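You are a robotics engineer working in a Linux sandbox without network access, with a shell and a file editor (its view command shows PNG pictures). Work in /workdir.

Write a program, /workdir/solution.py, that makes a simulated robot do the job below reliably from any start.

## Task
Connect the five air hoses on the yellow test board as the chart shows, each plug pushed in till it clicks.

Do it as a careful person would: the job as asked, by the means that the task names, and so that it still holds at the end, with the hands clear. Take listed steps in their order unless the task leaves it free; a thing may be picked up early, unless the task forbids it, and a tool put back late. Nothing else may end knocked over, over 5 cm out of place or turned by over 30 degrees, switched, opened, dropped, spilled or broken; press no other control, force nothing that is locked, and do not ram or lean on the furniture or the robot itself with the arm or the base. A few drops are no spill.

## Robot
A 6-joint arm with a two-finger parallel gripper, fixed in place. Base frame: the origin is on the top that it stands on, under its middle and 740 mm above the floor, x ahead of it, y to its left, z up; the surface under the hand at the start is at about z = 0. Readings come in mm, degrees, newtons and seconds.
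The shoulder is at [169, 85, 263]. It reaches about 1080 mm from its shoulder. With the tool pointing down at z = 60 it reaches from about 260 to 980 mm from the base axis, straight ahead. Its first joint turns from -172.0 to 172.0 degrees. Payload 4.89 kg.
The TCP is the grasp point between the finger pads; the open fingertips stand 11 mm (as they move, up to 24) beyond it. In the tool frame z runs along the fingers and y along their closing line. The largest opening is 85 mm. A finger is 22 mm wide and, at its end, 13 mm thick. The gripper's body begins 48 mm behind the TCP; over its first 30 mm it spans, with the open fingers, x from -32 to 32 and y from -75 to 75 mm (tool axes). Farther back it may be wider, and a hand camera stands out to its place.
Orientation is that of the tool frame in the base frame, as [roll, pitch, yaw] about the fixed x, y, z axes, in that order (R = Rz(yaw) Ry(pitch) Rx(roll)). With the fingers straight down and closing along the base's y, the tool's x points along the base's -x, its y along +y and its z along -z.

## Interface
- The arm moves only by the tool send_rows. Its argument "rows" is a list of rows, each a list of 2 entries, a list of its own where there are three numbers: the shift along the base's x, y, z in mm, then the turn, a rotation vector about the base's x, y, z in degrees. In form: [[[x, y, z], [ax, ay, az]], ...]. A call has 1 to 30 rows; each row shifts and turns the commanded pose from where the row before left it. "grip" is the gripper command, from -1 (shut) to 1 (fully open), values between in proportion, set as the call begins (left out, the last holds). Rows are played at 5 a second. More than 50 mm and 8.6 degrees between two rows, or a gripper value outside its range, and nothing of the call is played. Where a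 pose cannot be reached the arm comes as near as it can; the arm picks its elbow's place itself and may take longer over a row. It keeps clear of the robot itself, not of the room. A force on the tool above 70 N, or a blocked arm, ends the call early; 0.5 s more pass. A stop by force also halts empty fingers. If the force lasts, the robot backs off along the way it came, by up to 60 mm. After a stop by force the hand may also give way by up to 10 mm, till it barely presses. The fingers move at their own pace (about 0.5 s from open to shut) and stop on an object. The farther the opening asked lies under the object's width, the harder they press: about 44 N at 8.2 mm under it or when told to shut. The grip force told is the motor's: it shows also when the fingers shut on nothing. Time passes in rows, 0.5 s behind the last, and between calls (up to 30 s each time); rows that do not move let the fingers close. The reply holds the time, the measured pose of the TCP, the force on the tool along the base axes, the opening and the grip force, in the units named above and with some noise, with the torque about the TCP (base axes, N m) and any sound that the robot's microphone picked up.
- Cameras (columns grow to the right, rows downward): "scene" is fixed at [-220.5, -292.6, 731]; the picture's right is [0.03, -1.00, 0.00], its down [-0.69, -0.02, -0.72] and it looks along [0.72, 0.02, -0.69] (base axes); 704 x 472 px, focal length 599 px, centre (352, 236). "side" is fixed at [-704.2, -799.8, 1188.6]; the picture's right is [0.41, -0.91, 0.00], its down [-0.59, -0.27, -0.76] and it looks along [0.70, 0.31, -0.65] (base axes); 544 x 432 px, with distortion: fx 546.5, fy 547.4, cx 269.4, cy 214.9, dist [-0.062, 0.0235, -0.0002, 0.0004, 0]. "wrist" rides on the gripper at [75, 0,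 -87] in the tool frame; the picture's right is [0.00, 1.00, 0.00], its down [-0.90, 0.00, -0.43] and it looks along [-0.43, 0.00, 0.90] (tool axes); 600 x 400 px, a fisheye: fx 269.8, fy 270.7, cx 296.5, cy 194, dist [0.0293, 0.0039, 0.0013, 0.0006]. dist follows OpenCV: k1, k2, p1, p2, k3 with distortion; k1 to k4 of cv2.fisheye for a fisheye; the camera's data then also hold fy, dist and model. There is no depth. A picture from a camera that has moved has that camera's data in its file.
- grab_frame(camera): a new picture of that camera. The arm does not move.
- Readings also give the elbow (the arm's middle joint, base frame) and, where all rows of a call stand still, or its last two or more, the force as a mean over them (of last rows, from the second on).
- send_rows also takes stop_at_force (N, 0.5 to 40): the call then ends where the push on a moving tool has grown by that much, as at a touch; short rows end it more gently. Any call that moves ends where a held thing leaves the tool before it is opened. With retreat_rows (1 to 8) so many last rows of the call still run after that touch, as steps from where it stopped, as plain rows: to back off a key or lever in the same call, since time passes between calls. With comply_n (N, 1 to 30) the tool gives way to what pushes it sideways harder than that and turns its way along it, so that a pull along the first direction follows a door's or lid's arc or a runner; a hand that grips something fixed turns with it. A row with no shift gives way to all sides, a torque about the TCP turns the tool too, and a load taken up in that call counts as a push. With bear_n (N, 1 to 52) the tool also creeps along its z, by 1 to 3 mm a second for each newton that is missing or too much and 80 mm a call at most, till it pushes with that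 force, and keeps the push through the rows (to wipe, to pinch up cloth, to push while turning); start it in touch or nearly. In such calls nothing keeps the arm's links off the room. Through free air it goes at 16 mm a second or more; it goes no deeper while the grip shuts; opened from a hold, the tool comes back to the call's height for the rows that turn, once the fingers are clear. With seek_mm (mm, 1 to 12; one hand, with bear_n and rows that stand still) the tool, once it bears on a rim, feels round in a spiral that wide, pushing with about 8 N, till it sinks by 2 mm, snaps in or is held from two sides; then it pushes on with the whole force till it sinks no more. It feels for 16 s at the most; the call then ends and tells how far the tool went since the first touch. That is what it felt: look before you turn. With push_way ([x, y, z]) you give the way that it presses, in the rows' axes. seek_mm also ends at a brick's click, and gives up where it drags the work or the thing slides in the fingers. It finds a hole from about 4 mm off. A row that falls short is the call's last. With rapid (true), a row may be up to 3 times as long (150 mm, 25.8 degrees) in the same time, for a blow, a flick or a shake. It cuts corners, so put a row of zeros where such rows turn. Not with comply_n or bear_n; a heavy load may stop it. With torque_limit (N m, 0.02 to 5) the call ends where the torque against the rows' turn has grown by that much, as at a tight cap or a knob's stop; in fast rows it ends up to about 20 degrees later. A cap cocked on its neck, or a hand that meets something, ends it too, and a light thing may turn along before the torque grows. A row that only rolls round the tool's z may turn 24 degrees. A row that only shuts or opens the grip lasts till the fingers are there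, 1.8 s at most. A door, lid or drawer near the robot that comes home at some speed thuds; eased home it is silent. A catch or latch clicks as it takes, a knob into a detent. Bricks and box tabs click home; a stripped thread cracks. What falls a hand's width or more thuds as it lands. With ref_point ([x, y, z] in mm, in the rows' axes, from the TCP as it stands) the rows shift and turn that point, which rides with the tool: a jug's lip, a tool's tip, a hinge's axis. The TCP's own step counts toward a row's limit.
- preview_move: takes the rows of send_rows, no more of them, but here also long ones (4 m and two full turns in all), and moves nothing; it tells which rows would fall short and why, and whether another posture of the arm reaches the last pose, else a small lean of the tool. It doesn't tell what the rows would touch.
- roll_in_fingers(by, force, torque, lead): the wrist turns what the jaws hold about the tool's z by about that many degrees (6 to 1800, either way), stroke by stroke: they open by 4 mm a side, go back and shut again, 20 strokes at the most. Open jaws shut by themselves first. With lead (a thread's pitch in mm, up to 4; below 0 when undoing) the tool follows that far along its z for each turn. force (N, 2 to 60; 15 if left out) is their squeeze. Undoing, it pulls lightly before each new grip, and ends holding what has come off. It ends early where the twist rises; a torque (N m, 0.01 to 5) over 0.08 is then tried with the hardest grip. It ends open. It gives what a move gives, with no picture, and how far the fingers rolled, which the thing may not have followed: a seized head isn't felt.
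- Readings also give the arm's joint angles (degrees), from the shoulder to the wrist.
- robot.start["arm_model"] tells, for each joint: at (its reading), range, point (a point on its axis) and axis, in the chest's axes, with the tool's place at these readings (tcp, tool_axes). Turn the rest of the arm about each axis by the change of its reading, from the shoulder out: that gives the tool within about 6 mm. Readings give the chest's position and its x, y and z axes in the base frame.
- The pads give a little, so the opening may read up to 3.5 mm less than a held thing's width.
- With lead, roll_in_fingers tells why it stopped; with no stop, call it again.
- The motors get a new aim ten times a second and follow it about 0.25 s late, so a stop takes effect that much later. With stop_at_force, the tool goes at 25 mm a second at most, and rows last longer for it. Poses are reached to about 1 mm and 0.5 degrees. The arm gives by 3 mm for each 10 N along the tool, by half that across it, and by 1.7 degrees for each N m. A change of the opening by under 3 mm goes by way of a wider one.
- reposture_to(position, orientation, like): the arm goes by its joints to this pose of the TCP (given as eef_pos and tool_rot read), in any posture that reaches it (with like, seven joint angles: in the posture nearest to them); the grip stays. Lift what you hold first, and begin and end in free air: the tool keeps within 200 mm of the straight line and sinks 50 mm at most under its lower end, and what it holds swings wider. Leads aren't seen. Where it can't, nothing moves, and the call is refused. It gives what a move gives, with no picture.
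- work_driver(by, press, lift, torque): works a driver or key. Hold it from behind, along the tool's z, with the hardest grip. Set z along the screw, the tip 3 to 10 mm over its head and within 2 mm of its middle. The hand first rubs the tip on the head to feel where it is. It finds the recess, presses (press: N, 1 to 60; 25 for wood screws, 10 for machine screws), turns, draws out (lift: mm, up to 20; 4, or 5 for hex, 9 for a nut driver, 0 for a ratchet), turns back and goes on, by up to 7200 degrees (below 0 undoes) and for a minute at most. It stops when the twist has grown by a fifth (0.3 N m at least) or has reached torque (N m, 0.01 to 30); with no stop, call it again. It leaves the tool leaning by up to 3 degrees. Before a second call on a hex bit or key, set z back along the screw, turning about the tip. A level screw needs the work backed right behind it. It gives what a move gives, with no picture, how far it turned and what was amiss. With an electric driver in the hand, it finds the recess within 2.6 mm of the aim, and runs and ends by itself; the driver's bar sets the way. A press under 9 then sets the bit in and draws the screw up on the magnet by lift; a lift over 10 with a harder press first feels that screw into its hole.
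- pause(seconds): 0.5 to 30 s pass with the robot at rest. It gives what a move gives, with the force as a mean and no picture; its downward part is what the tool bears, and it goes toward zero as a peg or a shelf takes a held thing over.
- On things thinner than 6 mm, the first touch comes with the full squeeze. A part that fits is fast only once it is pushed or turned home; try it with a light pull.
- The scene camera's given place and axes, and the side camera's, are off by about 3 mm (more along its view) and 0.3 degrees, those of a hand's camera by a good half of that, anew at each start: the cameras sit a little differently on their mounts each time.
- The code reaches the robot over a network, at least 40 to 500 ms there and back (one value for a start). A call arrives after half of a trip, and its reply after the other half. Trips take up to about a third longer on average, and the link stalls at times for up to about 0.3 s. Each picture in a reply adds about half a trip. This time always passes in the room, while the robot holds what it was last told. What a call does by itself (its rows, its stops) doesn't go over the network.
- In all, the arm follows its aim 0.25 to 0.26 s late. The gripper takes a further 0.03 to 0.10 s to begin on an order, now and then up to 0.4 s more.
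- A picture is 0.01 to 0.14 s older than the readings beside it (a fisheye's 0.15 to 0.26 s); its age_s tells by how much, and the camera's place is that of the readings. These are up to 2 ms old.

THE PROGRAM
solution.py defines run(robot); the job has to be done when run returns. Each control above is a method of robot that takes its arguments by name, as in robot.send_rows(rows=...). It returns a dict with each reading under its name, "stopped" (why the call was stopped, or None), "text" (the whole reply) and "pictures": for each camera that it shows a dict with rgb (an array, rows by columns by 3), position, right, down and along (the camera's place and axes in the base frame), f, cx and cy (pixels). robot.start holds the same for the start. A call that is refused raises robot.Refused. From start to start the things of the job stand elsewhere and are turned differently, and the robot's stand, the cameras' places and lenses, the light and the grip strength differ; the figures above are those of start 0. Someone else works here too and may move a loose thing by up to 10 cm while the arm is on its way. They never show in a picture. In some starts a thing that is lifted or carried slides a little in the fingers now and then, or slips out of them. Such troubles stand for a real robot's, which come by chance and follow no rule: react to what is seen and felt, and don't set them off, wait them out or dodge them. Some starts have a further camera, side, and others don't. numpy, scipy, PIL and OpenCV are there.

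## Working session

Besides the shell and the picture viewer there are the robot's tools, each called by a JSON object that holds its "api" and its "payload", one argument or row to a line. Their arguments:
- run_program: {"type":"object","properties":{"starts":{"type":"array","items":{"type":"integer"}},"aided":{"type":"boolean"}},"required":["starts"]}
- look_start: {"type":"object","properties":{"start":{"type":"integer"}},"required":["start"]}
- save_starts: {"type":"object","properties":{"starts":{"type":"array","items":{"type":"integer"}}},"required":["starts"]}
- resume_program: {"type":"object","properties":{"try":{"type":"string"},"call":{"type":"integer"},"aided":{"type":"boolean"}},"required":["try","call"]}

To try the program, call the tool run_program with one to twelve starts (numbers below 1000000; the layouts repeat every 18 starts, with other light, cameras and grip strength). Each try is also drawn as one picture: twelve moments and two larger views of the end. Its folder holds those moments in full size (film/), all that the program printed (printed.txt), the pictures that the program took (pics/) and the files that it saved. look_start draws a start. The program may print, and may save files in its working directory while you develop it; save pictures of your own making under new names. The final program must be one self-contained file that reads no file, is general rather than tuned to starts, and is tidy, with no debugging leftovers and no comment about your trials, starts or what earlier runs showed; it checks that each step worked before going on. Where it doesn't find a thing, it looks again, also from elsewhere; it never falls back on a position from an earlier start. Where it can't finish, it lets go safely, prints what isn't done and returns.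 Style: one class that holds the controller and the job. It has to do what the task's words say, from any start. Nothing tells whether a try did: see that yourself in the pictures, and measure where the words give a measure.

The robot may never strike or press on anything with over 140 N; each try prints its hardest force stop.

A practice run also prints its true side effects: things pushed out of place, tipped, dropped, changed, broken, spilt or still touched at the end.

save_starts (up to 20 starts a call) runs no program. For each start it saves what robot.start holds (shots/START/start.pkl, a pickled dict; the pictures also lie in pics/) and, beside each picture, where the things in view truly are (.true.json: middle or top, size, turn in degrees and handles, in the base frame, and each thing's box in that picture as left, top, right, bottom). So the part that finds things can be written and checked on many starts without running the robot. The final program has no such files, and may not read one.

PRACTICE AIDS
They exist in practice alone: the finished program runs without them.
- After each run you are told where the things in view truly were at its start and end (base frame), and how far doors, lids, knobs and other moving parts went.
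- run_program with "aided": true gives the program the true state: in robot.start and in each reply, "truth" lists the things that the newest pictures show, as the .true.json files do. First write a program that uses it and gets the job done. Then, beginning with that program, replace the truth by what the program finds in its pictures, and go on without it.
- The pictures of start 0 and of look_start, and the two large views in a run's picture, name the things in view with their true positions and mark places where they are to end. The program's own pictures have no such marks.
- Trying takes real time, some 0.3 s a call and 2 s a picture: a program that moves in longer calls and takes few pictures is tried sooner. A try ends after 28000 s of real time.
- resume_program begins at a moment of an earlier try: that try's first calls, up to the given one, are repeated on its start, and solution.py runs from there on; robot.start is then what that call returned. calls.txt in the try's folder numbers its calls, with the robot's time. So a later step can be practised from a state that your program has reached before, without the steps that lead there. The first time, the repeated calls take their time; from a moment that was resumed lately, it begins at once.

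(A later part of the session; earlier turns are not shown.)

{"api": "run_program", "payload": {
  "starts": [8,9,12,13,14,15,16,17],
  "aided": true
}}

```text
start 8: the program ran to its end; ended at 2751 s after 997 calls; force stops 0; side effects: none; picture: runs/021_start8/film.png
truly, at the start (base frame, mm): green air hose middle [153.0, 444.0, 7.0]; green hose plug middle [132.0, 255.0, 7.0], turned -81.0 degrees; green hose plug middle [192.0, 630.0, 8.0], turned 75.0 degrees; orange air hose middle [233.0, 568.0, 4.0]; orange hose plug middle [286.0, 386.0, 7.0], turned -67.0 degrees; orange hose plug middle [202.0, 757.0, 7.0], turned -92.0 degrees; yellow air hose middle [224.0, 413.0, 4.0]; yellow hose plug middle [274.0, 228.0, 7.0], turned -67.0 degrees; yellow hose plug middle [165.0, 594.0, 7.0], turned -71.0 degrees; red air hose middle [100.0, 520.0, 10.0]; red hose plug middle [56.0, 335.0, 21.0], turned 44.0 degrees; red hose plug middle [135.0, 707.0, 7.0], turned -120.0 degrees; blue air hose middle [220.0, 411.0, 7.0]; blue hose plug middle [219.0, 221.0, 7.0], turned -73.0 degrees; blue hose plug middle [240.0, 601.0, 8.0], turned 80.0 degrees; air plan chart middle [-228.0, 429.0, 133.0], turned 86.0 degrees
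truly, at the end (base frame, mm): green air hose middle [-19.0, 296.0, 140.0]; green hose plug middle [-30.0, 195.0, 68.0], turned -158.0 degrees; green hose plug middle [29.0, 400.0, 61.0], turned 128.0 degrees; orange air hose middle [-11.0, 344.0, 152.0]; orange hose plug middle [29.0, 440.0, 62.0], turned 59.0 degrees; orange hose plug middle [-30.0, 245.0, 68.0], turned -2.0 degrees; yellow air hose middle [2.0, 405.0, 151.0]; yellow hose plug middle [29.0, 480.0, 61.0], turned 65.0 degrees; yellow hose plug middle [-40.0, 330.0, 57.0], turned -8.0 degrees; red air hose middle [0.0, 587.0, 162.0]; red hose plug middle [-30.0, 651.0, 67.0], turned -130.0 degrees; red hose plug middle [29.0, 520.0, 61.0], turned -107.0 degrees; blue air hose middle [-6.0, 654.0, 154.0]; blue hose plug middle [29.0, 560.0, 61.0], turned 169.0 degrees; blue hose plug middle [-30.0, 755.0, 67.0], turned 28.0 degrees; air plan chart middle [-228.0, 429.0, 133.0], turned 86.0 degrees
MISHAP0 rock SWING A 14 20.14 [] None
[969] MISHAP0 rock SWING A 14 24.19 [] None
[970] MISHAP0 no click SWING A
[1012] MISHAP0 rock SWING A 14 20.83 [] None
[1016] MISHAP0 rock SWING A 13 25.22 [] None
[1017] MISHAP0 no click SWING A
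Setback: the plug did not click into SWING A
[1021] MISHAP RuntimeError('the plug did not click into SWING A')
[1054] MISHAP0 sweep green 319.48 303.0 -13.5 1.0 48.0 0.0 0.0
[1097] MISHAP0 sweep green 308.62 321.0 -13.5 1.0 48.0 0.0 0.0
[1133] MISHAP0 sweep green 338.08 321.0 -13.5 1.0 48.0 260.0 0.0
[1167] MISHAP0 sweep green 328.6 315.0 -13.5 1.0 48.0 0.0 0.0
[1210] MISHAP0 sweep green 309.47 327.0 -11.5 1.0 48.0 280.0 -20.0
[1231] MISHAP0 replug green
[1313] MISHAP0 not seen green
[1319] MISHAP0 sweep green 338.06 321.0 -13.5 1.0 48.0 260.0 0.0
[1354] MISHAP0 sweep green 328.83 315.0 -13.5 1.0 48.0 0.0 0.0
[1388] MISHAP0 sweep green 318.13 303.0 -13.5 1.0 48.0 0.0 0.0
[1423] MISHAP0 sweep green 305.14 321.0 -13.5 1.0 48.0 40.0 0.0
[1460] MISHAP0 sweep green 344.37 327.0 -11.89 1.0 48.0 300.0 0.0
[1502] MISHAP0 sweep green 338.28 321.0 -13.5 1.0 48.0 260.0 0.0
[1526] MISHAP0 replug green
[1594] MISHAP0 free end not at once 0
[1606] MISHAP0 replug green
[1686] MISHAP0 free end not at once 0
[1697] MISHAP0 replug green
[1793] MISHAP0 not seen green
[1799] MISHAP0 not seen green
[1806] MISHAP0 sweep green 338.02 321.0 -13.5 1.0 48.0 260.0 0.0
[1847] MISHAP0 not seen green
[1852] MISHAP0 sweep green 333.11 321.0 -13.5 1.0 48.0 40.0 0.0
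[1880] MISHAP0 sweep green 329.33 315.0 -13.5 1.0 48.0 0.0 0.0
[1907] MISHAP0 sweep green 317.48 303.0 -13.5 1.0 48.0 0.0 0.0
[1944] MISHAP0 sweep green 303.28 321.0 -13.5 1.0 48.0 240.0 0.0
[1967] MISHAP0 free end not at once 0
[1978] MISHAP0 replug green
[2058] MISHAP0 free end not at once 0
[2069] MISHAP0 replug green
[2170] MISHAP0 not seen green
[2192] MISHAP0 not seen green
[2192] MISHAP0 sweep green 330.46 315.0 -11.5 1.0 48.0 260.0 -20.0
[2222] MISHAP0 sweep green 328.98 315.0 -13.5 1.0 48.0 0.0 0.0
[2257] MISHAP0 sweep green 318.98 303.0 -13.5 1.0 48.0 0.0 0.0
[2292] MISHAP0 sweep green 307.15 321.0 -13.5 1.0 48.0 0.0 0.0
[2329] MISHAP0 sweep green 346.87 327.0 -11.5 1.0 48.0 280.0 -20.0
[2374] MISHAP0 sweep green 335.74 321.0 -13.5 1.0 48.0 0.0 0.0
[2393] MISHAP0 replug green
[2470] MISHAP0 free end not at once 0
Setback: no plug can be taken
[2559] MISHAP RuntimeError('no plug can be taken')
[2589] MISHAP0 not seen orange
[2596] MISHAP0 not seen orange
[2751] SEATED 10 True setbacks 2

start 9: the program ran to its end; ended at 1103 s after 442 calls; force stops 0; side effects: none; picture: runs/021_start9/film.png
truly, at the start (base frame, mm): green air hose middle [466.0, -221.0, 6.0]; green hose plug middle [284.0, -162.0, 16.0], turned 157.0 degrees; green hose plug middle [652.0, -260.0, 7.0], turned 171.0 degrees; orange air hose middle [382.0, -349.0, 7.0]; orange hose plug middle [196.0, -305.0, 7.0], turned -16.0 degrees; orange hose plug middle [570.0, -377.0, 7.0], turned -131.0 degrees; yellow air hose middle [421.0, -318.0, 4.0]; yellow hose plug middle [239.0, -373.0, 7.0], turned -159.0 degrees; yellow hose plug middle [609.0, -289.0, 7.0], turned -160.0 degrees; red air hose middle [583.0, -393.0, -31.0]; red hose plug middle [557.0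, -483.0, -177.0], turned -133.0 degrees; red hose plug middle [633.0, -237.0, 11.0], turned -38.0 degrees; blue air hose middle [395.0, -191.0, 4.0]; blue hose plug middle [204.0, -188.0, 7.0], turned -169.0 degrees; blue hose plug middle [586.0, -196.0, 7.0], turned 166.0 degrees; air plan chart middle [535.0, 145.0, 133.0], turned 8.0 degrees
truly, at the end (base frame, mm): green air hose middle [289.0, -70.0, 106.0]; green hose plug middle [195.0, -69.0, 67.0], turned 44.0 degrees; green hose plug middle [399.0, -129.0, 61.0], turned -143.0 degrees; orange air hose middle [341.0, -86.0, 112.0]; orange hose plug middle [440.0, -129.0, 61.0], turned 69.0 degrees; orange hose plug middle [245.0, -71.0, 67.0], turned -158.0 degrees; yellow air hose middle [390.0, -97.0, 100.0]; yellow hose plug middle [330.0, -60.0, 58.0], turned 71.0 degrees; yellow hose plug middle [479.0, -129.0, 61.0], turned 179.0 degrees; red air hose middle [586.0, -91.0, 160.0]; red hose plug middle [650.0, -70.0, 68.0], turned -75.0 degrees; red hose plug middle [520.0, -129.0, 61.0], turned -178.0 degrees; blue air hose middle [655.0, -92.0, 153.0]; blue hose plug middle [560.0, -129.0, 61.0], turned 123.0 degrees; blue hose plug middle [755.0, -70.0, 67.0], turned -154.0 degrees; air plan chart middle [535.0, 145.0, 133.0], turned 8.0 degrees
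Setback: the red plug sits badly in the fingers
[146] MISHAP RuntimeError('the red plug sits badly in the fingers')
Setback: a move ended early (stopped in row 8: the held thing left the tool; the commanded pose is now the measured one)
[351] MISHAP RuntimeError('a move ended early (stopped in row 8: the held thing left the tool; the commanded pose is now the measured
Setback: a move ended early (stopped in row 12: the held thing left the tool; the commanded pose is now the measured one)
[554] MISHAP RuntimeError('a move ended early (stopped in row 12: the held thing left the tool; the commanded pose is now the measure
[621] MISHAP0 rock SWING A 7 10.98 ['snap'] None
[735] MISHAP0 free end not at once 0
[981] MISHAP0 press again valve 3 1.22
[1011] MISHAP0 press again VACUUM 0.98
Setback: the fingers did not get the yellow plug
[1029] MISHAP RuntimeError('the fingers did not get the yellow plug')
[1056] MISHAP0 press again SWING A 0.96
[1103] SEATED 10 True setbacks 4

start 12: the program ran to its end; ended at 898 s after 361 calls; force stops 0; side effects: none; picture: runs/021_start12/film.png
truly, at the start (base frame, mm): green air hose middle [751.0, -58.0, 4.0]; green hose plug middle [560.0, -55.0, 7.0], turned 180.0 degrees; green hose plug middle [942.0, -61.0, 7.0], turned 175.0 degrees; orange air hose middle [781.0, -170.0, 4.0]; orange hose plug middle [590.0, -179.0, 7.0], turned 179.0 degrees; orange hose plug middle [972.0, -160.0, 7.0], turned -179.0 degrees; yellow air hose middle [692.0, -141.0, 4.0]; yellow hose plug middle [504.0, -162.0, 7.0], turned 166.0 degrees; yellow hose plug middle [870.0, -80.0, 7.0], turned -148.0 degrees; red air hose middle [777.0, -9.0, 4.0]; red hose plug middle [586.0, -19.0, 7.0], turned -164.0 degrees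; red hose plug middle [968.0, 2.0, 7.0], turned 164.0 degrees; blue air hose middle [756.0, -141.0, 10.0]; blue hose plug middle [567.0, -113.0, 7.0], turned -100.0 degrees; blue hose plug middle [946.0, -149.0, 7.0], turned 90.0 degrees; air plan chart middle [827.0, 330.0, 133.0], turned 2.0 degrees
truly, at the end (base frame, mm): green air hose middle [550.0, 110.0, 149.0]; green hose plug middle [650.0, 71.0, 61.0], turned 41.0 degrees; green hose plug middle [445.0, 130.0, 67.0], turned -87.0 degrees; orange air hose middle [598.0, 105.0, 154.0]; orange hose plug middle [495.0, 129.0, 67.0], turned -13.0 degrees; orange hose plug middle [690.0, 71.0, 61.0], turned -107.0 degrees; yellow air hose middle [658.0, 103.0, 154.0]; yellow hose plug middle [730.0, 71.0, 61.0], turned -27.0 degrees; yellow hose plug middle [580.0, 139.0, 57.0], turned -101.0 degrees; red air hose middle [834.0, 102.0, 162.0]; red hose plug middle [770.0, 71.0, 61.0], turned -14.0 degrees; red hose plug middle [900.0, 129.0, 67.0], turned -75.0 degrees; blue air hose middle [909.0, 109.0, 153.0]; blue hose plug middle [811.0, 71.0, 62.0], turned 33.0 degrees; blue hose plug middle [1005.0, 129.0, 67.0], turned 28.0 degrees; air plan chart middle [827.0, 330.0, 133.0], turned 2.0 degrees
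[356] MISHAP0 rock valve 5 14 11.71 ['snap'] None
[879] MISHAP0 rock SWING B 14 11.2 ['snap'] None
[898] SEATED 10 True setbacks 0

start 13: the program ran to its end; ended at 929 s after 386 calls; force stops 0; side effects: none; picture: runs/021_start13/film.png
truly, at the start (base frame, mm): green air hose middle [104.0, 453.0, 4.0]; green hose plug middle [135.0, 265.0, 7.0], turned -76.0 degrees; green hose plug middle [84.0, 643.0, 7.0], turned -82.0 degrees; orange air hose middle [265.0, 533.0, 4.0]; orange hose plug middle [277.0, 342.0, 7.0], turned -93.0 degrees; orange hose plug middle [252.0, 723.0, 7.0], turned -90.0 degrees; yellow air hose middle [168.0, 352.0, 4.0]; yellow hose plug middle [148.0, 162.0, 7.0], turned -103.0 degrees; yellow hose plug middle [186.0, 542.0, 7.0], turned -100.0 degrees; red air hose middle [142.0, 558.0, 4.0]; red hose plug middle [137.0, 367.0, 7.0], turned -82.0 degrees; red hose plug middle [140.0, 748.0, 7.0], turned -95.0 degrees; blue air hose middle [224.0, 477.0, 4.0]; blue hose plug middle [241.0, 287.0, 7.0], turned -72.0 degrees; blue hose plug middle [207.0, 667.0, 7.0], turned -107.0 degrees
truly, at the end (base frame, mm): green air hose middle [-6.0, 303.0, 152.0]; green hose plug middle [29.0, 400.0, 61.0], turned 146.0 degrees; green hose plug middle [-30.0, 195.0, 68.0], turned -75.0 degrees; orange air hose middle [0.0, 349.0, 154.0]; orange hose plug middle [-29.0, 245.0, 67.0], turned 90.0 degrees; orange hose plug middle [29.0, 440.0, 61.0], turned -18.0 degrees; yellow air hose middle [-4.0, 401.0, 154.0]; yellow hose plug middle [-40.0, 330.0, 57.0], turned 175.0 degrees; yellow hose plug middle [29.0, 481.0, 61.0], turned 122.0 degrees; red air hose middle [0.0, 585.0, 162.0]; red hose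 plug middle [-29.0, 650.0, 67.0], turned -164.0 degrees; red hose plug middle [28.0, 520.0, 61.0], turned 122.0 degrees; blue air hose middle [-4.0, 654.0, 154.0]; blue hose plug middle [-29.0, 755.0, 68.0], turned -153.0 degrees; blue hose plug middle [29.0, 560.0, 61.0], turned -10.0 degrees; air plan chart middle [-173.0, 418.0, 133.0], turned 91.0 degrees
[302] MISHAP0 rock SWING A 6 11.89 ['snap'] None
[613] MISHAP0 rock SWING B 13 6.64 [] None
[617] MISHAP0 rock SWING B 12 6.76 [] None
[618] MISHAP0 no click SWING B
[644] MISHAP0 rock SWING B 14 8.36 [] None
[648] MISHAP0 rock SWING B 14 9.79 [] None
[650] MISHAP0 no click SWING B
[676] MISHAP0 rock SWING B 14 9.4 [] None
[680] MISHAP0 rock SWING B 13 10.89 ['snap'] None
[832] MISHAP0 rock LIFT DOWN 14 10.99 ['snap'] None
[852] MISHAP0 press again valve 3 1.06
[867] MISHAP0 press again SWING A 1.1
Setback: the plug in SWING A can't be reached
[867] MISHAP RuntimeError("the plug in SWING A can't be reached")
[883] MISHAP0 press again valve 4 1.11
[898] MISHAP0 press again SWING B 0.98
[929] SEATED 10 True setbacks 1

start 14: the program ran to its end; ended at 839 s after 379 calls; force stops 0; side effects: yellow hose a on the floor; yellow hose b on the floor; picture: runs/021_start14/film.png
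truly, at the start (base frame, mm): green air hose middle [64.0, 340.0, 34.0]; green hose plug middle [102.0, 160.0, 7.0], turned 89.0 degrees; green hose plug middle [-33.0, 495.0, 50.0], turned -166.0 degrees; orange air hose middle [210.0, 549.0, 4.0]; orange hose plug middle [245.0, 361.0, 7.0], turned -84.0 degrees; orange hose plug middle [176.0, 737.0, 7.0], turned -77.0 degrees; yellow air hose middle [126.0, 430.0, 18.0]; yellow hose plug middle [-44.0, 363.0, 40.0], turned -84.0 degrees; yellow hose plug middle [263.0, 555.0, 8.0], turned 138.0 degrees; red air hose middle [162.0, 417.0, 11.0]; red hose plug middle [230.0, 239.0, 7.0], turned 111.0 degrees; red hose plug middle [94.0, 596.0, 7.0], turned 110.0 degrees; blue air hose middle [205.0, 353.0, 5.0]; blue hose plug middle [184.0, 163.0, 7.0], turned -86.0 degrees; blue hose plug middle [227.0, 543.0, 7.0], turned 82.0 degrees
truly, at the end (base frame, mm): green air hose middle [111.0, 507.0, 94.0]; green hose plug middle [29.0, 400.0, 62.0], turned 58.0 degrees; green hose plug middle [216.0, 633.0, 13.0], turned 51.0 degrees; orange air hose middle [162.0, 545.0, 5.0]; orange hose plug middle [191.0, 357.0, 8.0], turned 99.0 degrees; orange hose plug middle [133.0, 734.0, 8.0], turned 98.0 degrees; yellow air hose middle [573.0, 272.0, -733.0]; yellow hose plug middle [759.0, 225.0, -733.0], turned 76.0 degrees; yellow hose plug middle [386.0, 309.0, -733.0], turned -102.0 degrees; red air hose middle [0.0, 584.0, 162.0]; red hose plug middle [29.0, 520.0, 61.0], turned 70.0 degrees; red hose plug middle [-29.0, 650.0, 67.0], turned 38.0 degrees; blue air hose middle [-5.0, 654.0, 154.0]; blue hose plug middle [-29.0, 755.0, 67.0], turned -154.0 degrees; blue hose plug middle [29.0, 560.0, 61.0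], turned -15.0 degrees; air plan chart middle [-195.0, 421.0, 133.0], turned 95.0 degrees
)
[789] MISHAP RuntimeError('a move ended early (the arm fell short)')
Setback: a move ended early (the arm fell short)
[790] MISHAP RuntimeError('a move ended early (the arm fell short)')
Setback: a move ended early (the arm fell short)
[794] MISHAP RuntimeError('a move ended early (the arm fell short)')
Setback: a move ended early (the arm fell short)
[796] MISHAP RuntimeError('a move ended early (the arm fell short)')
Setback: a move ended early (the arm fell short)
[800] MISHAP RuntimeError('a move ended early (the arm fell short)')
Setback: a move ended early (the arm fell short)
[802] MISHAP RuntimeError('a move ended early (the arm fell short)')
Setback: a move ended early (the arm fell short)
[806] MISHAP RuntimeError('a move ended early (the arm fell short)')
Setback: a move ended early (the arm fell short)
[808] MISHAP RuntimeError('a move ended early (the arm fell short)')
Setback: a move ended early (the arm fell short)
[812] MISHAP RuntimeError('a move ended early (the arm fell short)')
Setback: a move ended early (the arm fell short)
[813] MISHAP RuntimeError('a move ended early (the arm fell short)')
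Setback: a move ended early (the arm fell short)
[817] MISHAP RuntimeError('a move ended early (the arm fell short)')
Setback: a move ended early (the arm fell short)
[819] MISHAP RuntimeError('a move ended early (the arm fell short)')
Setback: a move ended early (the arm fell short)
[823] MISHAP RuntimeError('a move ended early (the arm fell short)')
Setback: a move ended early (the arm fell short)
[825] MISHAP RuntimeError('a move ended early (the arm fell short)')
Setback: a move ended early (the arm fell short)
[829] MISHAP RuntimeError('a move ended early (the arm fell short)')
Setback: a move ended early (the arm fell short)
[831] MISHAP RuntimeError('a move ended early (the arm fell short)')
Setback: a move ended early (the arm fell short)
[835] MISHAP RuntimeError('a move ended early (the arm fell short)')
Setback: a move ended early (the arm fell short)
[836] MISHAP RuntimeError('a move ended early (the arm fell short)')
Setback: a move ended early (the arm fell short)
[838] MISHAP RuntimeError('a move ended early (the arm fell short)')
Not done: the yellow hose is not plugged into valve 3.
Not done: the yellow hose is not plugged into VACUUM.
Not done: the green hose is not plugged into SWING A.
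Not done: the orange hose is not plugged into valve 2.
Not done: the orange hose is not plugged into SWING B.
[838] SEATED 5 None setbacks 12

start 15: the program ran to its end; ended at 1099 s after 471 calls; force stops 0; side effects: none; picture: runs/021_start15/film.png
truly, at the start (base frame, mm): green air hose middle [147.0, 353.0, 12.0]; green hose plug middle [147.0, 162.0, 7.0], turned 87.0 degrees; green hose plug middle [135.0, 543.0, 8.0], turned 96.0 degrees; orange air hose middle [210.0, 561.0, 4.0]; orange hose plug middle [202.0, 370.0, 7.0], turned -99.0 degrees; orange hose plug middle [212.0, 752.0, 7.0], turned -93.0 degrees; yellow air hose middle [128.0, 363.0, 4.0]; yellow hose plug middle [180.0, 179.0, 7.0], turned -73.0 degrees; yellow hose plug middle [85.0, 549.0, 7.0], turned -84.0 degrees; red air hose middle [67.0, 395.0, 34.0]; red hose plug middle [-88.0, 296.0, 35.0], turned 14.0 degrees; red hose plug middle [191.0, 531.0, 7.0], turned 13.0 degrees; blue air hose middle [253.0, 427.0, 4.0]; blue hose plug middle [262.0, 236.0, 7.0], turned -74.0 degrees; blue hose plug middle [244.0, 617.0, 7.0], turned -109.0 degrees; air plan chart middle [-210.0, 414.0, 133.0], turned 99.0 degrees
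truly, at the end (base frame, mm): green air hose middle [41.0, 282.0, 26.0]; green hose plug middle [149.0, 128.0, 7.0], turned 34.0 degrees; green hose plug middle [-78.0, 423.0, 15.0], turned -137.0 degrees; orange air hose middle [188.0, 643.0, 5.0]; orange hose plug middle [228.0, 457.0, 8.0], turned 97.0 degrees; orange hose plug middle [123.0, 822.0, 7.0], turned -43.0 degrees; yellow air hose middle [10.0, 409.0, 150.0]; yellow hose plug middle [29.0, 480.0, 61.0], turned 67.0 degrees; yellow hose plug middle [-40.0, 330.0, 57.0], turned -4.0 degrees; red air hose middle [-2.0, 587.0, 162.0]; red hose plug middle [-30.0, 650.0, 67.0], turned -140.0 degrees; red hose plug middle [29.0, 520.0, 61.0], turned -106.0 degrees; blue air hose middle [-9.0, 655.0, 153.0]; blue hose plug middle [-30.0, 755.0, 68.0], turned 119.0 degrees; blue hose plug middle [29.0, 560.0, 61.0], turned -10.0 degrees; air plan chart middle [-211.0, 414.0, 133.0], turned 99.0 degrees
[871] MISHAP0 rock LIFT DOWN 14 10.74 ['snap'] None
Setback: no plug can be taken
[890] MISHAP RuntimeError('no plug can be taken')
Setback: no plug can be taken
[907] MISHAP RuntimeError('no plug can be taken')
Setback: no plug can be taken
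[924] MISHAP RuntimeError('no plug can be taken')
Setback: no plug can be taken
[940] MISHAP RuntimeError('no plug can be taken')
Setback: no plug can be taken
[958] MISHAP RuntimeError('no plug can be taken')
Setback: no plug can be taken
[974] MISHAP RuntimeError('no plug can be taken')
Setback: no plug can be taken
[991] MISHAP RuntimeError('no plug can be taken')
Setback: no plug can be taken
[1008] MISHAP RuntimeError('no plug can be taken')
Setback: no plug can be taken
[1025] MISHAP RuntimeError('no plug can be taken')
Setback: no plug can be taken
[1042] MISHAP RuntimeError('no plug can be taken')
Setback: no plug can be taken
[1059] MISHAP RuntimeError('no plug can be taken')
Setback: no plug can be taken
[1076] MISHAP RuntimeError('no plug can be taken')
Setback: no plug can be taken
[1093] MISHAP RuntimeError('no plug can be taken')
Not done: the green hose is not plugged into valve 1.
Not done: the green hose is not plugged into SWING A.
Not done: the orange hose is not plugged into valve 2.
Not done: the orange hose is not plugged into SWING B.
[1098] SEATED 6 None setbacks 12

start 16: the program ran to its end; ended at 1059 s after 455 calls; force stops 0; side effects: none; picture: runs/021_start16/film.png
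truly, at the start (base frame, mm): green air hose middle [819.0, -71.0, 10.0]; green hose plug middle [629.0, -53.0, 8.0], turned -2.0 degrees; green hose plug middle [1009.0, -94.0, 8.0], turned -7.0 degrees; orange air hose middle [849.0, -130.0, 8.0]; orange hose plug middle [670.0, -198.0, 7.0], turned 106.0 degrees; orange hose plug middle [1021.0, -48.0, 7.0], turned -59.0 degrees; yellow air hose middle [691.0, -50.0, 5.0]; yellow hose plug middle [509.0, 6.0, 7.0], turned 177.0 degrees; yellow hose plug middle [870.0, -115.0, 17.0], turned 111.0 degrees; red air hose middle [720.0, -14.0, 6.0]; red hose plug middle [530.0, -33.0, 8.0], turned 6.0 degrees; red hose plug middle [911.0, 7.0, 7.0], turned -179.0 degrees; blue air hose middle [829.0, -119.0, 4.0]; blue hose plug middle [639.0, -98.0, 7.0], turned -171.0 degrees; blue hose plug middle [1018.0, -146.0, 7.0], turned 151.0 degrees
truly, at the end (base frame, mm): green air hose middle [603.0, 106.0, 147.0]; green hose plug middle [495.0, 130.0, 67.0], turned 86.0 degrees; green hose plug middle [700.0, 71.0, 61.0], turned -137.0 degrees; orange air hose middle [641.0, 100.0, 154.0]; orange hose plug middle [545.0, 130.0, 67.0], turned 70.0 degrees; orange hose plug middle [740.0, 70.0, 62.0], turned -174.0 degrees; yellow air hose middle [717.0, 86.0, 137.0]; yellow hose plug middle [630.0, 140.0, 57.0], turned 78.0 degrees; yellow hose plug middle [780.0, 71.0, 61.0], turned 141.0 degrees; red air hose middle [884.0, 106.0, 162.0]; red hose plug middle [820.0, 71.0, 62.0], turned -19.0 degrees; red hose plug middle [950.0, 130.0, 67.0], turned -88.0 degrees; blue air hose middle [968.0, 121.0, 140.0]; blue hose plug middle [861.0, 71.0, 61.0], turned 115.0 degrees; blue hose plug middle [1055.0, 130.0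, 67.0], turned -119.0 degrees; air plan chart middle [811.0, 332.0, 133.0], turned 2.0 degrees
[168] MISHAP0 rock LIFT UP 14 9.63 [] None
[172] MISHAP0 rock LIFT UP 13 11.21 [] None
Setback: no plug can be taken
[740] MISHAP RuntimeError('no plug can be taken')
Setback: no plug can be taken
[754] MISHAP RuntimeError('no plug can be taken')
[777] MISHAP0 not seen orange
[784] MISHAP0 not seen orange
[792] MISHAP0 not seen orange
Setback: the orange plug could not be made out or reached
[792] MISHAP RuntimeError('the orange plug could not be made out or reached')
Setback: the orange plug could not be made out or reached
[819] MISHAP RuntimeError('the orange plug could not be made out or reached')
[851] MISHAP0 not seen orange
[856] MISHAP0 not seen orange
Setback: the orange hose can't be swept to a better spot
[945] MISHAP RuntimeError("the orange hose can't be swept to a better spot")
[1006] MISHAP0 rock valve 2 14 11.57 ['snap'] None
[1024] MISHAP0 press again LIFT UP 1.47
[1059] SEATED 10 True setbacks 5

start 17: the program ran to its end; ended at 1139 s after 476 calls; force stops 0; side effects: none; picture: runs/021_start17/film.png
truly, at the start (base frame, mm): green air hose middle [121.0, 364.0, 7.0]; green hose plug middle [94.0, 175.0, 7.0], turned -70.0 degrees; green hose plug middle [168.0, 548.0, 7.0], turned 71.0 degrees; orange air hose middle [271.0, 404.0, 4.0]; orange hose plug middle [281.0, 213.0, 7.0], turned -77.0 degrees; orange hose plug middle [262.0, 595.0, 7.0], turned -88.0 degrees; yellow air hose middle [190.0, 396.0, 7.0]; yellow hose plug middle [112.0, 223.0, 7.0], turned -75.0 degrees; yellow hose plug middle [290.0, 558.0, 8.0], turned 55.0 degrees; red air hose middle [142.0, 417.0, 6.0]; red hose plug middle [218.0,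 243.0, 7.0], turned 119.0 degrees; red hose plug middle [91.0, 601.0, 7.0], turned -99.0 degrees; blue air hose middle [195.0, 497.0, 4.0]; blue hose plug middle [231.0, 309.0, 7.0], turned -78.0 degrees; blue hose plug middle [153.0, 683.0, 7.0], turned -95.0 degrees
truly, at the end (base frame, mm): green air hose middle [-21.0, 281.0, 117.0]; green hose plug middle [-30.0, 195.0, 67.0], turned -65.0 degrees; green hose plug middle [29.0, 400.0, 61.0], turned -121.0 degrees; orange air hose middle [-6.0, 349.0, 153.0]; orange hose plug middle [-30.0, 245.0, 67.0], turned 136.0 degrees; orange hose plug middle [29.0, 439.0, 62.0], turned -23.0 degrees; yellow air hose middle [-5.0, 400.0, 154.0]; yellow hose plug middle [-40.0, 330.0, 57.0], turned -5.0 degrees; yellow hose plug middle [29.0, 480.0, 61.0], turned 68.0 degrees; red air hose middle [-4.0, 584.0, 161.0]; red hose plug middle [29.0, 520.0, 61.0], turned -57.0 degrees; red hose plug middle [-30.0, 650.0, 67.0], turned 16.0 degrees; blue air hose middle [-4.0, 655.0, 154.0]; blue hose plug middle [29.0, 560.0, 61.0], turned 169.0 degrees; blue hose plug middle [-29.0, 755.0, 68.0], turned 27.0 degrees; air plan chart middle [-233.0, 439.0, 133.0], turned 100.0 degrees
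[45] MISHAP0 not seen blue
[79] MISHAP0 over the edge
[95] MISHAP0 over the edge
[147] MISHAP0 over the edge
[163] MISHAP0 over the edge
[1139] SEATED 10 True setbacks 0
```

```bash
cd /workdir; ls; ls dev; ls runs | tail -20; wc -l dev/p*.py solution.py
```

```text
dev
pics
runs
shots
solution.py
start0
ba.py
base.py
build.sh
cam.py
drift.py
ev.sh
fake.py
fakeall.sh
mont.py
o1.py
o10.py
o11.py
o12.py
o13.py
o14.py
o15.py
o16.py
o2.py
o3.py
o4.py
o5.py
o6.py
o7.py
o8.py
o9.py
old_p1_d.py
old_p2_d.py
old_p4_a.py
old_p4_b.py
old_p4_c.py
old_p4_d.py
p1_head.py
p2_vision.py
p3_ctrl.py
p4_job.py
pushes.sh
sub.py
t_exp.py
t_main.py
t_survey.py
tri.py
viz.py
018_start0
018_start4
019_start1
019_start11
019_start5
019_start6
019_start7
019_start9
020_start0
020_start1
020_start11
020_start6
021_start12
021_start13
021_start14
021_start15
021_start16
021_start17
021_start8
021_start9
   337 dev/p1_head.py
   237 dev/p2_vision.py
   330 dev/p3_ctrl.py
   784 dev/p4_job.py
  1692 solution.py
  3380 total
```

```bash
cd /workdir/dev; cat p1_head.py
```

```text
"""Connect the five air hoses on the yellow test board as the air plan chart shows.

Lengths are in mm, angles in degrees. Once the board is found, all places are in its frame: the origin lies
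on the table under valve 3, x runs toward the lift cylinder, y toward the chart and z up.
"""
from contextlib import contextmanager
from itertools import combinations, product
from types import SimpleNamespace

import cv2
import numpy as np
from scipy.ndimage import gaussian_filter1d, median_filter, minimum_filter1d
from scipy.optimize import least_squares
from scipy.spatial.distance import cdist
from scipy.spatial.transform import Rotation

UP = np.array([0.0, 0.0, 1.0])
MOST_STEPS, MOST_SETBACKS = 60, 12

# The chart: which hose joins which valve to which port.
PLAN = {
    "yellow": ("valve 3", "VACUUM"),
    "green": ("valve 1", "SWING A"),
    "orange": ("valve 2", "SWING B"),
    "red": ("valve 4", "LIFT UP"),
    "blue": ("valve 5", "LIFT DOWN"),
}
# A connected hose is in the hand's way at the sockets of these others, so they come first.
COMES_AFTER = {"yellow": (), "green": ("yellow",), "orange": ("yellow", "green"), "red": (), "blue": ("red",)}
HUES = {"red": (-14, 12), "orange": (13, 36), "yellow": (39, 72), "green": (110, 170), "blue": (214, 230)}

# The board: the mouths of its sockets, and its solid parts as lowest and highest corners.
SOCKETS = {name: np.array(place, float) for name, place in {
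    "valve 1": (-80, 0, 52), "valve 2": (-40, 0, 52), "valve 3": (0, 0, 52), "valve 4": (40, 0, 52),
    "valve 5": (80, 0, 52), "SWING A": (-285, 59, 58), "SWING B": (-235, 59, 58), "VACUUM": (-150, 69, 48),
    "LIFT UP": (170, 59, 58), "LIFT DOWN": (275, 59, 58)}.items()}
BOARD_PARTS = np.array([
    [(-330, -47, 0), (330, 103, 6)], [(-110, -41, 0), (110, 49, 14)], [(-96, -38, 0), (96, 48, 44)],
    [(-310, 22, 0), (-210, 88, 50)], [(-210, 45, 0), (-190, 65, 38)], [(-174, 31, 0), (-126, 91, 40)],
    [(-126, 60, 0), (-88, 78, 32)], [(146, 24, 0), (299, 88, 50)], [(299, 50, 0), (330, 62, 34)]], float)
# The robot's own plate and the mast on it, in the base frame.
ROBOT_PLATE = np.array([(-120, -208, 0), (153, 140, 101)], float)
ROBOT_MAST, MAST_RADIUS = np.array([-80.0, -168.0]), 40.0

# A plug, along its axis from the middle of its square body toward the tip.
BODY_HALF = np.array([10.0, 7.0, 7.0])
TIP, TAIL = 23.0, -20.0
# How high over its socket's mouth a seated plug has the middle of its body, and that of its metal collar.
SEATED, COLLAR = 11.0, 26.7
# The tip's end, and how far from a socket's axis it is when it touches the socket's outside.
TIP_LEVER, TOUCH_GAP = 21.0, 10.8
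HOSE_RADIUS, HOSE_LENGTH = 3.2, 340.0
# The free end of a hose hangs so far behind a plug that dips so much, and rests so far from a seated plug.
HANG_REACH, HANG_DIP, LANDING_REACH = 160.0, 48.0, 265.0
# Seen from that plug it lies on one of these bearings, and drifts by one of these parts of the plug's turn.
BEARINGS, DRIFTS = np.arange(153.0, 394.0, 6.0), np.array([0.1, 0.3, 0.5, 0.7])
# To lay a hose down, its plug follows this path (reach, height, dip), which keeps the free end trailing.
TRAIL = 60.0
TRAILING_PATH = ((220, 255, 38), (305, 195, 28), (370, 130, 18), (410, 70, 9), (430, 16, 0))

# The hand: the reach of the fingertips, the opening for a pick, and balls (x, y, z, radius) round its body.
FINGER_REACH, FINGER_HALF_WIDTH, FINGER_THICK = 24.3, 11.0, 13.0
PICK_OPENING, BACK_OFF = 26.0, 55.0
SLANTS = (42.0, 49.0, 35.0, 56.0)
HAND_BALLS = np.array([
    (0, 27, -28, 17), (0, -27, -28, 17), (0, 61, -42, 16), (0, -61, -42, 16), (0, 58, -68, 18), (0, -58, -68, 18),
    (0, 25, -65, 24), (0, -25, -65, 24), (0, 0, -75, 32), (0, 0, -105, 39), (0, 0, -135, 40), (0, 0, -165, 41),
    (0, 0, -200, 45), (0, 0, -242, 52), (0, 0, -270, 48), (85, 0, -100, 20), (55, 0, -114, 10),
    (-40, 0, -100, 25)], float)


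def unit(v):
    return v / np.maximum(np.linalg.norm(v, axis=-1, keepdims=True), 1e-9)


def heading(azimuth, dip=0.0):
    """The unit vector at this azimuth that dips so far below the level."""
    a, d = np.radians(azimuth), np.radians(dip)
    return np.stack(np.broadcast_arrays(np.cos(a) * np.cos(d), np.sin(a) * np.cos(d), -np.sin(d)), -1)


def azimuth_of(v):
    return np.degrees(np.arctan2(v[..., 1], v[..., 0]))


def dip_of(v):
    return np.degrees(np.arctan2(-v[2], np.hypot(v[0], v[1])))


def wrap(angle):
    return (angle + 180.0) % 360.0 - 180.0


def turn(axis, angle):
    return Rotation.from_rotvec(np.asarray(axis, float) * angle, degrees=True).as_matrix()


def tool_axes(azimuth, tilt):
    """Tool axes as columns: the camera on the side of the azimuth, the fingers swung toward it by the tilt."""
    x, z = heading(azimuth, -tilt), heading(azimuth, 90.0 - tilt)
    return np.stack([x, np.cross(z, x), z], -1)


def box_distance(points, box):
    """Signed distance of points from an upright box."""
    beyond = np.maximum(box[0] - points, points - box[1])
    return np.linalg.norm(np.maximum(beyond, 0), axis=-1) + np.minimum(beyond.max(-1), 0)


def ramp(value, low, high):
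    return np.clip((value - low) / (high - low), 0, 1)


def spread(*options):
    """All combinations of some options, one array for each."""
    return np.array(list(product(*options)), float).T


def usual_hold(slant):
    """How a plug sits in fingers that slant so much against it."""
    axis, back = heading(0, slant - 90), heading(0, slant)
    return SimpleNamespace(place=FINGER_REACH * UP - 5 * axis + 2 * back, slant=slant)


def corrected_hold(hold, offset, lean):
    """The hold of an upright plug whose tip stands farther toward the hand, and which leans so much that way."""
    shift = (offset - TIP_LEVER * np.sin(np.radians(lean))) * tool_axes(0, -hold.slant)[0]
    return SimpleNamespace(**{**vars(hold), "place": hold.place + shift, "slant": hold.slant + lean})


def held_pose(hold, centre, azimuth, dip):
    """The tool pose that has a held plug at this place, dipping so far, the camera toward the azimuth."""
    rotation = tool_axes(azimuth, 90 - hold.slant - dip)
    return centre - rotation @ hold.place, rotation


def socket_pose(hold, socket, azimuth, depth):
    """The tool pose that has a held plug upright, its tip so deep in a socket."""
    return held_pose(hold, SOCKETS[socket] + (TIP - depth) * UP, azimuth, 90.0)


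def hanging_place(spot, facing, height):
    """Where to hold a plug so that the other end of its hose hangs over a spot."""
    return spot * (1, 1, 0) + HANG_REACH * heading(facing) + np.multiply.outer(height, UP)


def landing_spot(socket, bearing):
    return SOCKETS[socket] * (1, 1, 0) + LANDING_REACH * heading(bearing)


def bearing_of(socket, place):
    return wrap(azimuth_of(place - SOCKETS[socket]) - 270) + 270


def drifted(socket, bearing, turns):
    """The bearings to which a free plug may slide as the other is turned over a socket; the board's edge stops it."""
    angle = np.degrees(np.arcsin((SOCKETS[socket][1] - BOARD_PARTS[0, 0, 1] + 10) / LANDING_REACH))
    stops = np.array([180 + angle, 360 - angle])
    at_board = np.abs(landing_spot(socket, stops)[:, 0]) < BOARD_PARTS[0, 1, 0]
    return np.clip(bearing + np.multiply.outer(turns, DRIFTS), *np.where(at_board, stops, BEARINGS[[0, -1]]))


def crowding(azimuth, trailing):
    """The cost of having the hand on the side to which the held hose trails."""
    return np.maximum(85 - np.abs(wrap(azimuth - trailing)), 0) ** 2 / 200


def turning_cost(angle):
    """The cost of turning a plug so far that it drags the free end of its hose along."""
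    return np.maximum(np.abs(angle) - 60, 0) ** 2 / 300


def hose_bow(socket, plug, axis):
    """Points along a hose that rises from a socket and bows over to a plug with this middle and axis."""
    start, end = SOCKETS[socket] + (SEATED - TAIL) * UP, plug + TAIL * axis
    t = np.linspace(0, 1, 24)[:, None]
    for handle in range(40, 260, 5):
        curve = ((1 - t) ** 3 * start + 3 * t * (1 - t) ** 2 * (start + handle * UP)
                 + 3 * t * t * (1 - t) * (end - handle * axis) + t ** 3 * end)
        if np.linalg.norm(np.diff(curve, axis=0), axis=1).sum() >= HOSE_LENGTH:
            break
    return curve


def hose_curtain(bow):
    """Points in and under a bow, where the hand could hook it, and how far the hose may stray from each."""
    top = bow[1::2]
    points = np.concatenate([top - drop * UP for drop in (0, 35, 70)])
    stray = np.tile(0.15 * np.maximum(top[:, 2] - 90, 0), 3)
    wanted = (points[:, 2] > 85) | (np.arange(len(points)) < len(top))
    return points[wanted], stray[wanted]


def finger_points(opening, step=8.0):
    """Points in the outer ends of both fingers, in the tool frame."""
    def span(start, end):
        return np.linspace(start, end, 1 + int(np.ceil(abs(end - start) / step)))

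    return np.array([(x, side * y, z) for side in (-1, 1) for y in span(opening / 2, opening / 2 + FINGER_THICK)
                     for x in span(-FINGER_HALF_WIDTH, FINGER_HALF_WIDTH) for z in span(FINGER_REACH, 1.0)])


def make_view(picture, balance=1.0):
    """A picture, with its colours balanced, and its camera in the base frame."""
    u, _, v = np.linalg.svd(np.array([picture["right"], picture["down"], picture["along"]], float))
    return SimpleNamespace(
        rgb=np.ascontiguousarray(picture["rgb"] * (balance / 255), np.float32),
        position=np.array(picture["position"], float), axes=u @ v,
        focal=np.array([picture["f"], picture.get("fy", picture["f"])], float),
        centre=np.array([picture["cx"], picture["cy"]], float), fisheye=picture.get("model") == "fisheye",
        dist=np.array(picture.get("dist", [0.0] * 5), float), colours={},
        free=np.ones(picture["rgb"].shape[:2], np.float32))


def placed_view(view, origin, axes, mount):
    """The view in another frame, with the camera's mounting error (shift and turn) taken out."""
    position = view.position + mount[:3] @ view.axes
    return SimpleNamespace(**{**vars(view), "position": (position - origin) @ axes,
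                              "axes": turn(mount[3:], 1.0) @ view.axes @ axes})


def project(view, points):
    q = (np.asarray(points, float) - view.position) @ view.axes.T
    k = view.dist
    if view.fisheye:
        r = np.maximum(np.hypot(q[..., 0], q[..., 1]), 1e-9)
        angle = np.arctan2(r, q[..., 2])
        s = angle * angle
        gain = angle * (1 + s * (k[0] + s * (k[1] + s * (k[2] + s * k[3])))) / r
    else:
        depth = np.maximum(q[..., 2], 1e-3)
        s = np.minimum((q[..., 0] ** 2 + q[..., 1] ** 2) / depth ** 2, 1.0)
        gain = (1 + s * (k[0] + s * (k[1] + s * k[4]))) / depth
    return q[..., :2] * gain[..., None] * view.focal + view.centre


def sight_line(view, points):
    return unit(np.asarray(points, float) - view.position)


def sample(view, image, points):
    """The values of an image of this view where the points appear; 0 outside it."""
    uv = np.clip(project(view, points), -9999, 9999).astype(np.float32)
    flat = uv.reshape(-1, 2)
    grid = np.concatenate([flat, np.zeros((-len(flat) % 1024, 2), np.float32)]).reshape(-1, 1024, 2)
    values = cv2.remap(image, grid, None, cv2.INTER_LINEAR)
    return values.reshape(-1, *image.shape[2:])[:len(flat)].reshape(uv.shape[:-1] + image.shape[2:])


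def level_grid(x_range, y_range, z, step):
    x, y = np.meshgrid(np.arange(*x_range, step), np.arange(*y_range, step))
    return np.stack([x, y, np.full(x.shape, float(z))], -1)


def hue_map(view, hues, pale=0.25, full=0.45):
    """For each pixel, from 0 to 1, how clearly it has a hue in this range."""
    if "hsv" not in view.colours:
        view.colours["hsv"] = cv2.cvtColor(view.rgb, cv2.COLOR_RGB2HSV)
    hue, saturation, value = cv2.split(view.colours["hsv"])
    inside = (hues[1] - hues[0]) / 2 - np.abs(wrap(hue - (hues[0] + hues[1]) / 2))
    return (ramp(inside, -2, 2) * ramp(saturation, pale, full) * ramp(value, 0.08, 0.2)).astype(np.float32)


def spot_kernel(core, ring, step):
    """A filter that gives the mean over a disc less the mean over a ring round it."""
    half = int(np.ceil(ring[1] / step))
    r = np.hypot(*np.meshgrid(*[np.arange(-half, half + 1) * step] * 2))
    disc, band = ramp(core - r, -step, step), ramp(np.minimum(r - ring[0], ring[1] - r), -step, step)
    return (disc / disc.sum() - band / band.sum()).astype(np.float32)


def find_yellow_board(views, ruled_out):
    """The rough middle and direction (either way round) of the board, and how well it showed."""
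    step = 10.0
    grid = level_grid((-1300, 1300), (-1300, 1300), 5, step)
    possible = np.hypot(grid[..., 0], grid[..., 1]) < 880
    for place in ruled_out:
        possible &= np.linalg.norm(grid - place, axis=-1) > 150
    yellow = sum(sample(view, cv2.blur(hue_map(view, (34, 64)) * view.free, (3, 3)), grid) for view in views)
    x, y = np.meshgrid(*[np.arange(-40, 41) * step] * 2)
    half = (BOARD_PARTS[0, 1] - BOARD_PARTS[0, 0]) / 2
    best = (0.0, None, None)
    for yaw in range(0, 180, 3):
        c, s, _ = heading(yaw)
        out = np.maximum(np.abs(x * c + y * s) - half[0], np.abs(y * c - x * s) - half[1])
        kernel = ((out < 0) * 1.0 - (out >= 0) * (out < 40) * 0.5) / (out < 0).sum()
        score = cv2.filter2D(yellow, -1, kernel.astype(np.float32)) * possible
        peak = np.unravel_index(score.argmax(), score.shape)
        if score[peak] > best[0]:
            best = (float(score[peak]), grid[peak] * (1, 1, 0), float(yaw))
    return best


def match_sockets(view, middle, yaw):
    """Slide the pattern of the ten sockets over the blue spots in a view: score, origin and yaw."""
    step, reach = 1.5, 80
    blue = hue_map(view, (195, 226), 0.12, 0.35)
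    kernel = spot_kernel(6.5, (9.5, 13), step)
    spots = {}
    for z in {place[2] for place in SOCKETS.values()}:
        grid = level_grid((-480, 480), (-480, 480), z, step) + middle
        spots[z] = np.clip(cv2.filter2D(sample(view, blue, grid), -1, kernel), 0, 0.5)
    best = (0.0, None, None)
    for guess in np.add.outer([yaw, yaw + 180], np.arange(-10, 10.1, 0.4)).ravel():
        axes = turn(UP, guess)
        total = 0
        for place in SOCKETS.values():
            column, row = np.round(((axes @ place)[:2] + 480) / step).astype(int)
            total = total + spots[place[2]][row - reach:row + reach + 1, column - reach:column + reach + 1]
        row, column = np.unravel_index(total.argmax(), total.shape)
        if total[row, column] > best[0]:
            best = (float(total[row, column]), middle + np.array([column - reach, row - reach, 0]) * step, guess)
    return best


def find_bore(view, mouth):
    """The pixel of the dark bore in the blue ring of the socket near this place, or None."""
    step = 0.25
    grid = level_grid((-12, 12.1), (-12, 12.1), 0, step)
    if sample(view, view.free, mouth + grid[::16, ::16]).min() < 0.5:
        return None
    rgb = sample(view, view.rgb, mouth + grid)
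    blueness = (rgb[..., 2] - rgb[..., 0]) / (rgb[..., 2] + rgb[..., 0] + 0.08)
    score = cv2.filter2D(blueness, -1, -spot_kernel(3.2, (4.3, 6.0), step))
    score[np.hypot(grid[..., 0], grid[..., 1]) > 5.5] = 0
    if score.max() < 0.1:
        return None
    weight = np.maximum(score - 0.85 * score.max(), 0)
    return project(view, mouth + (grid * weight[..., None]).sum((0, 1)) / weight.sum())


def free_pixels(view, opening):
    """1 where the hand camera sees past the hand and its lens's rim."""
    rows, columns = np.indices(view.rgb.shape[:2])
    right, down = (columns - view.centre[0]) / view.focal[0], (rows - view.centre[1]) / view.focal[1]
    hand = (down > 0.33) | ((down > 0.06) & (np.abs(right) < 0.11 + 0.0042 * opening + 0.55 * (down - 0.06)))
    return ((np.hypot(right, down) < 1.08) & ~hand).astype(np.float32)
```

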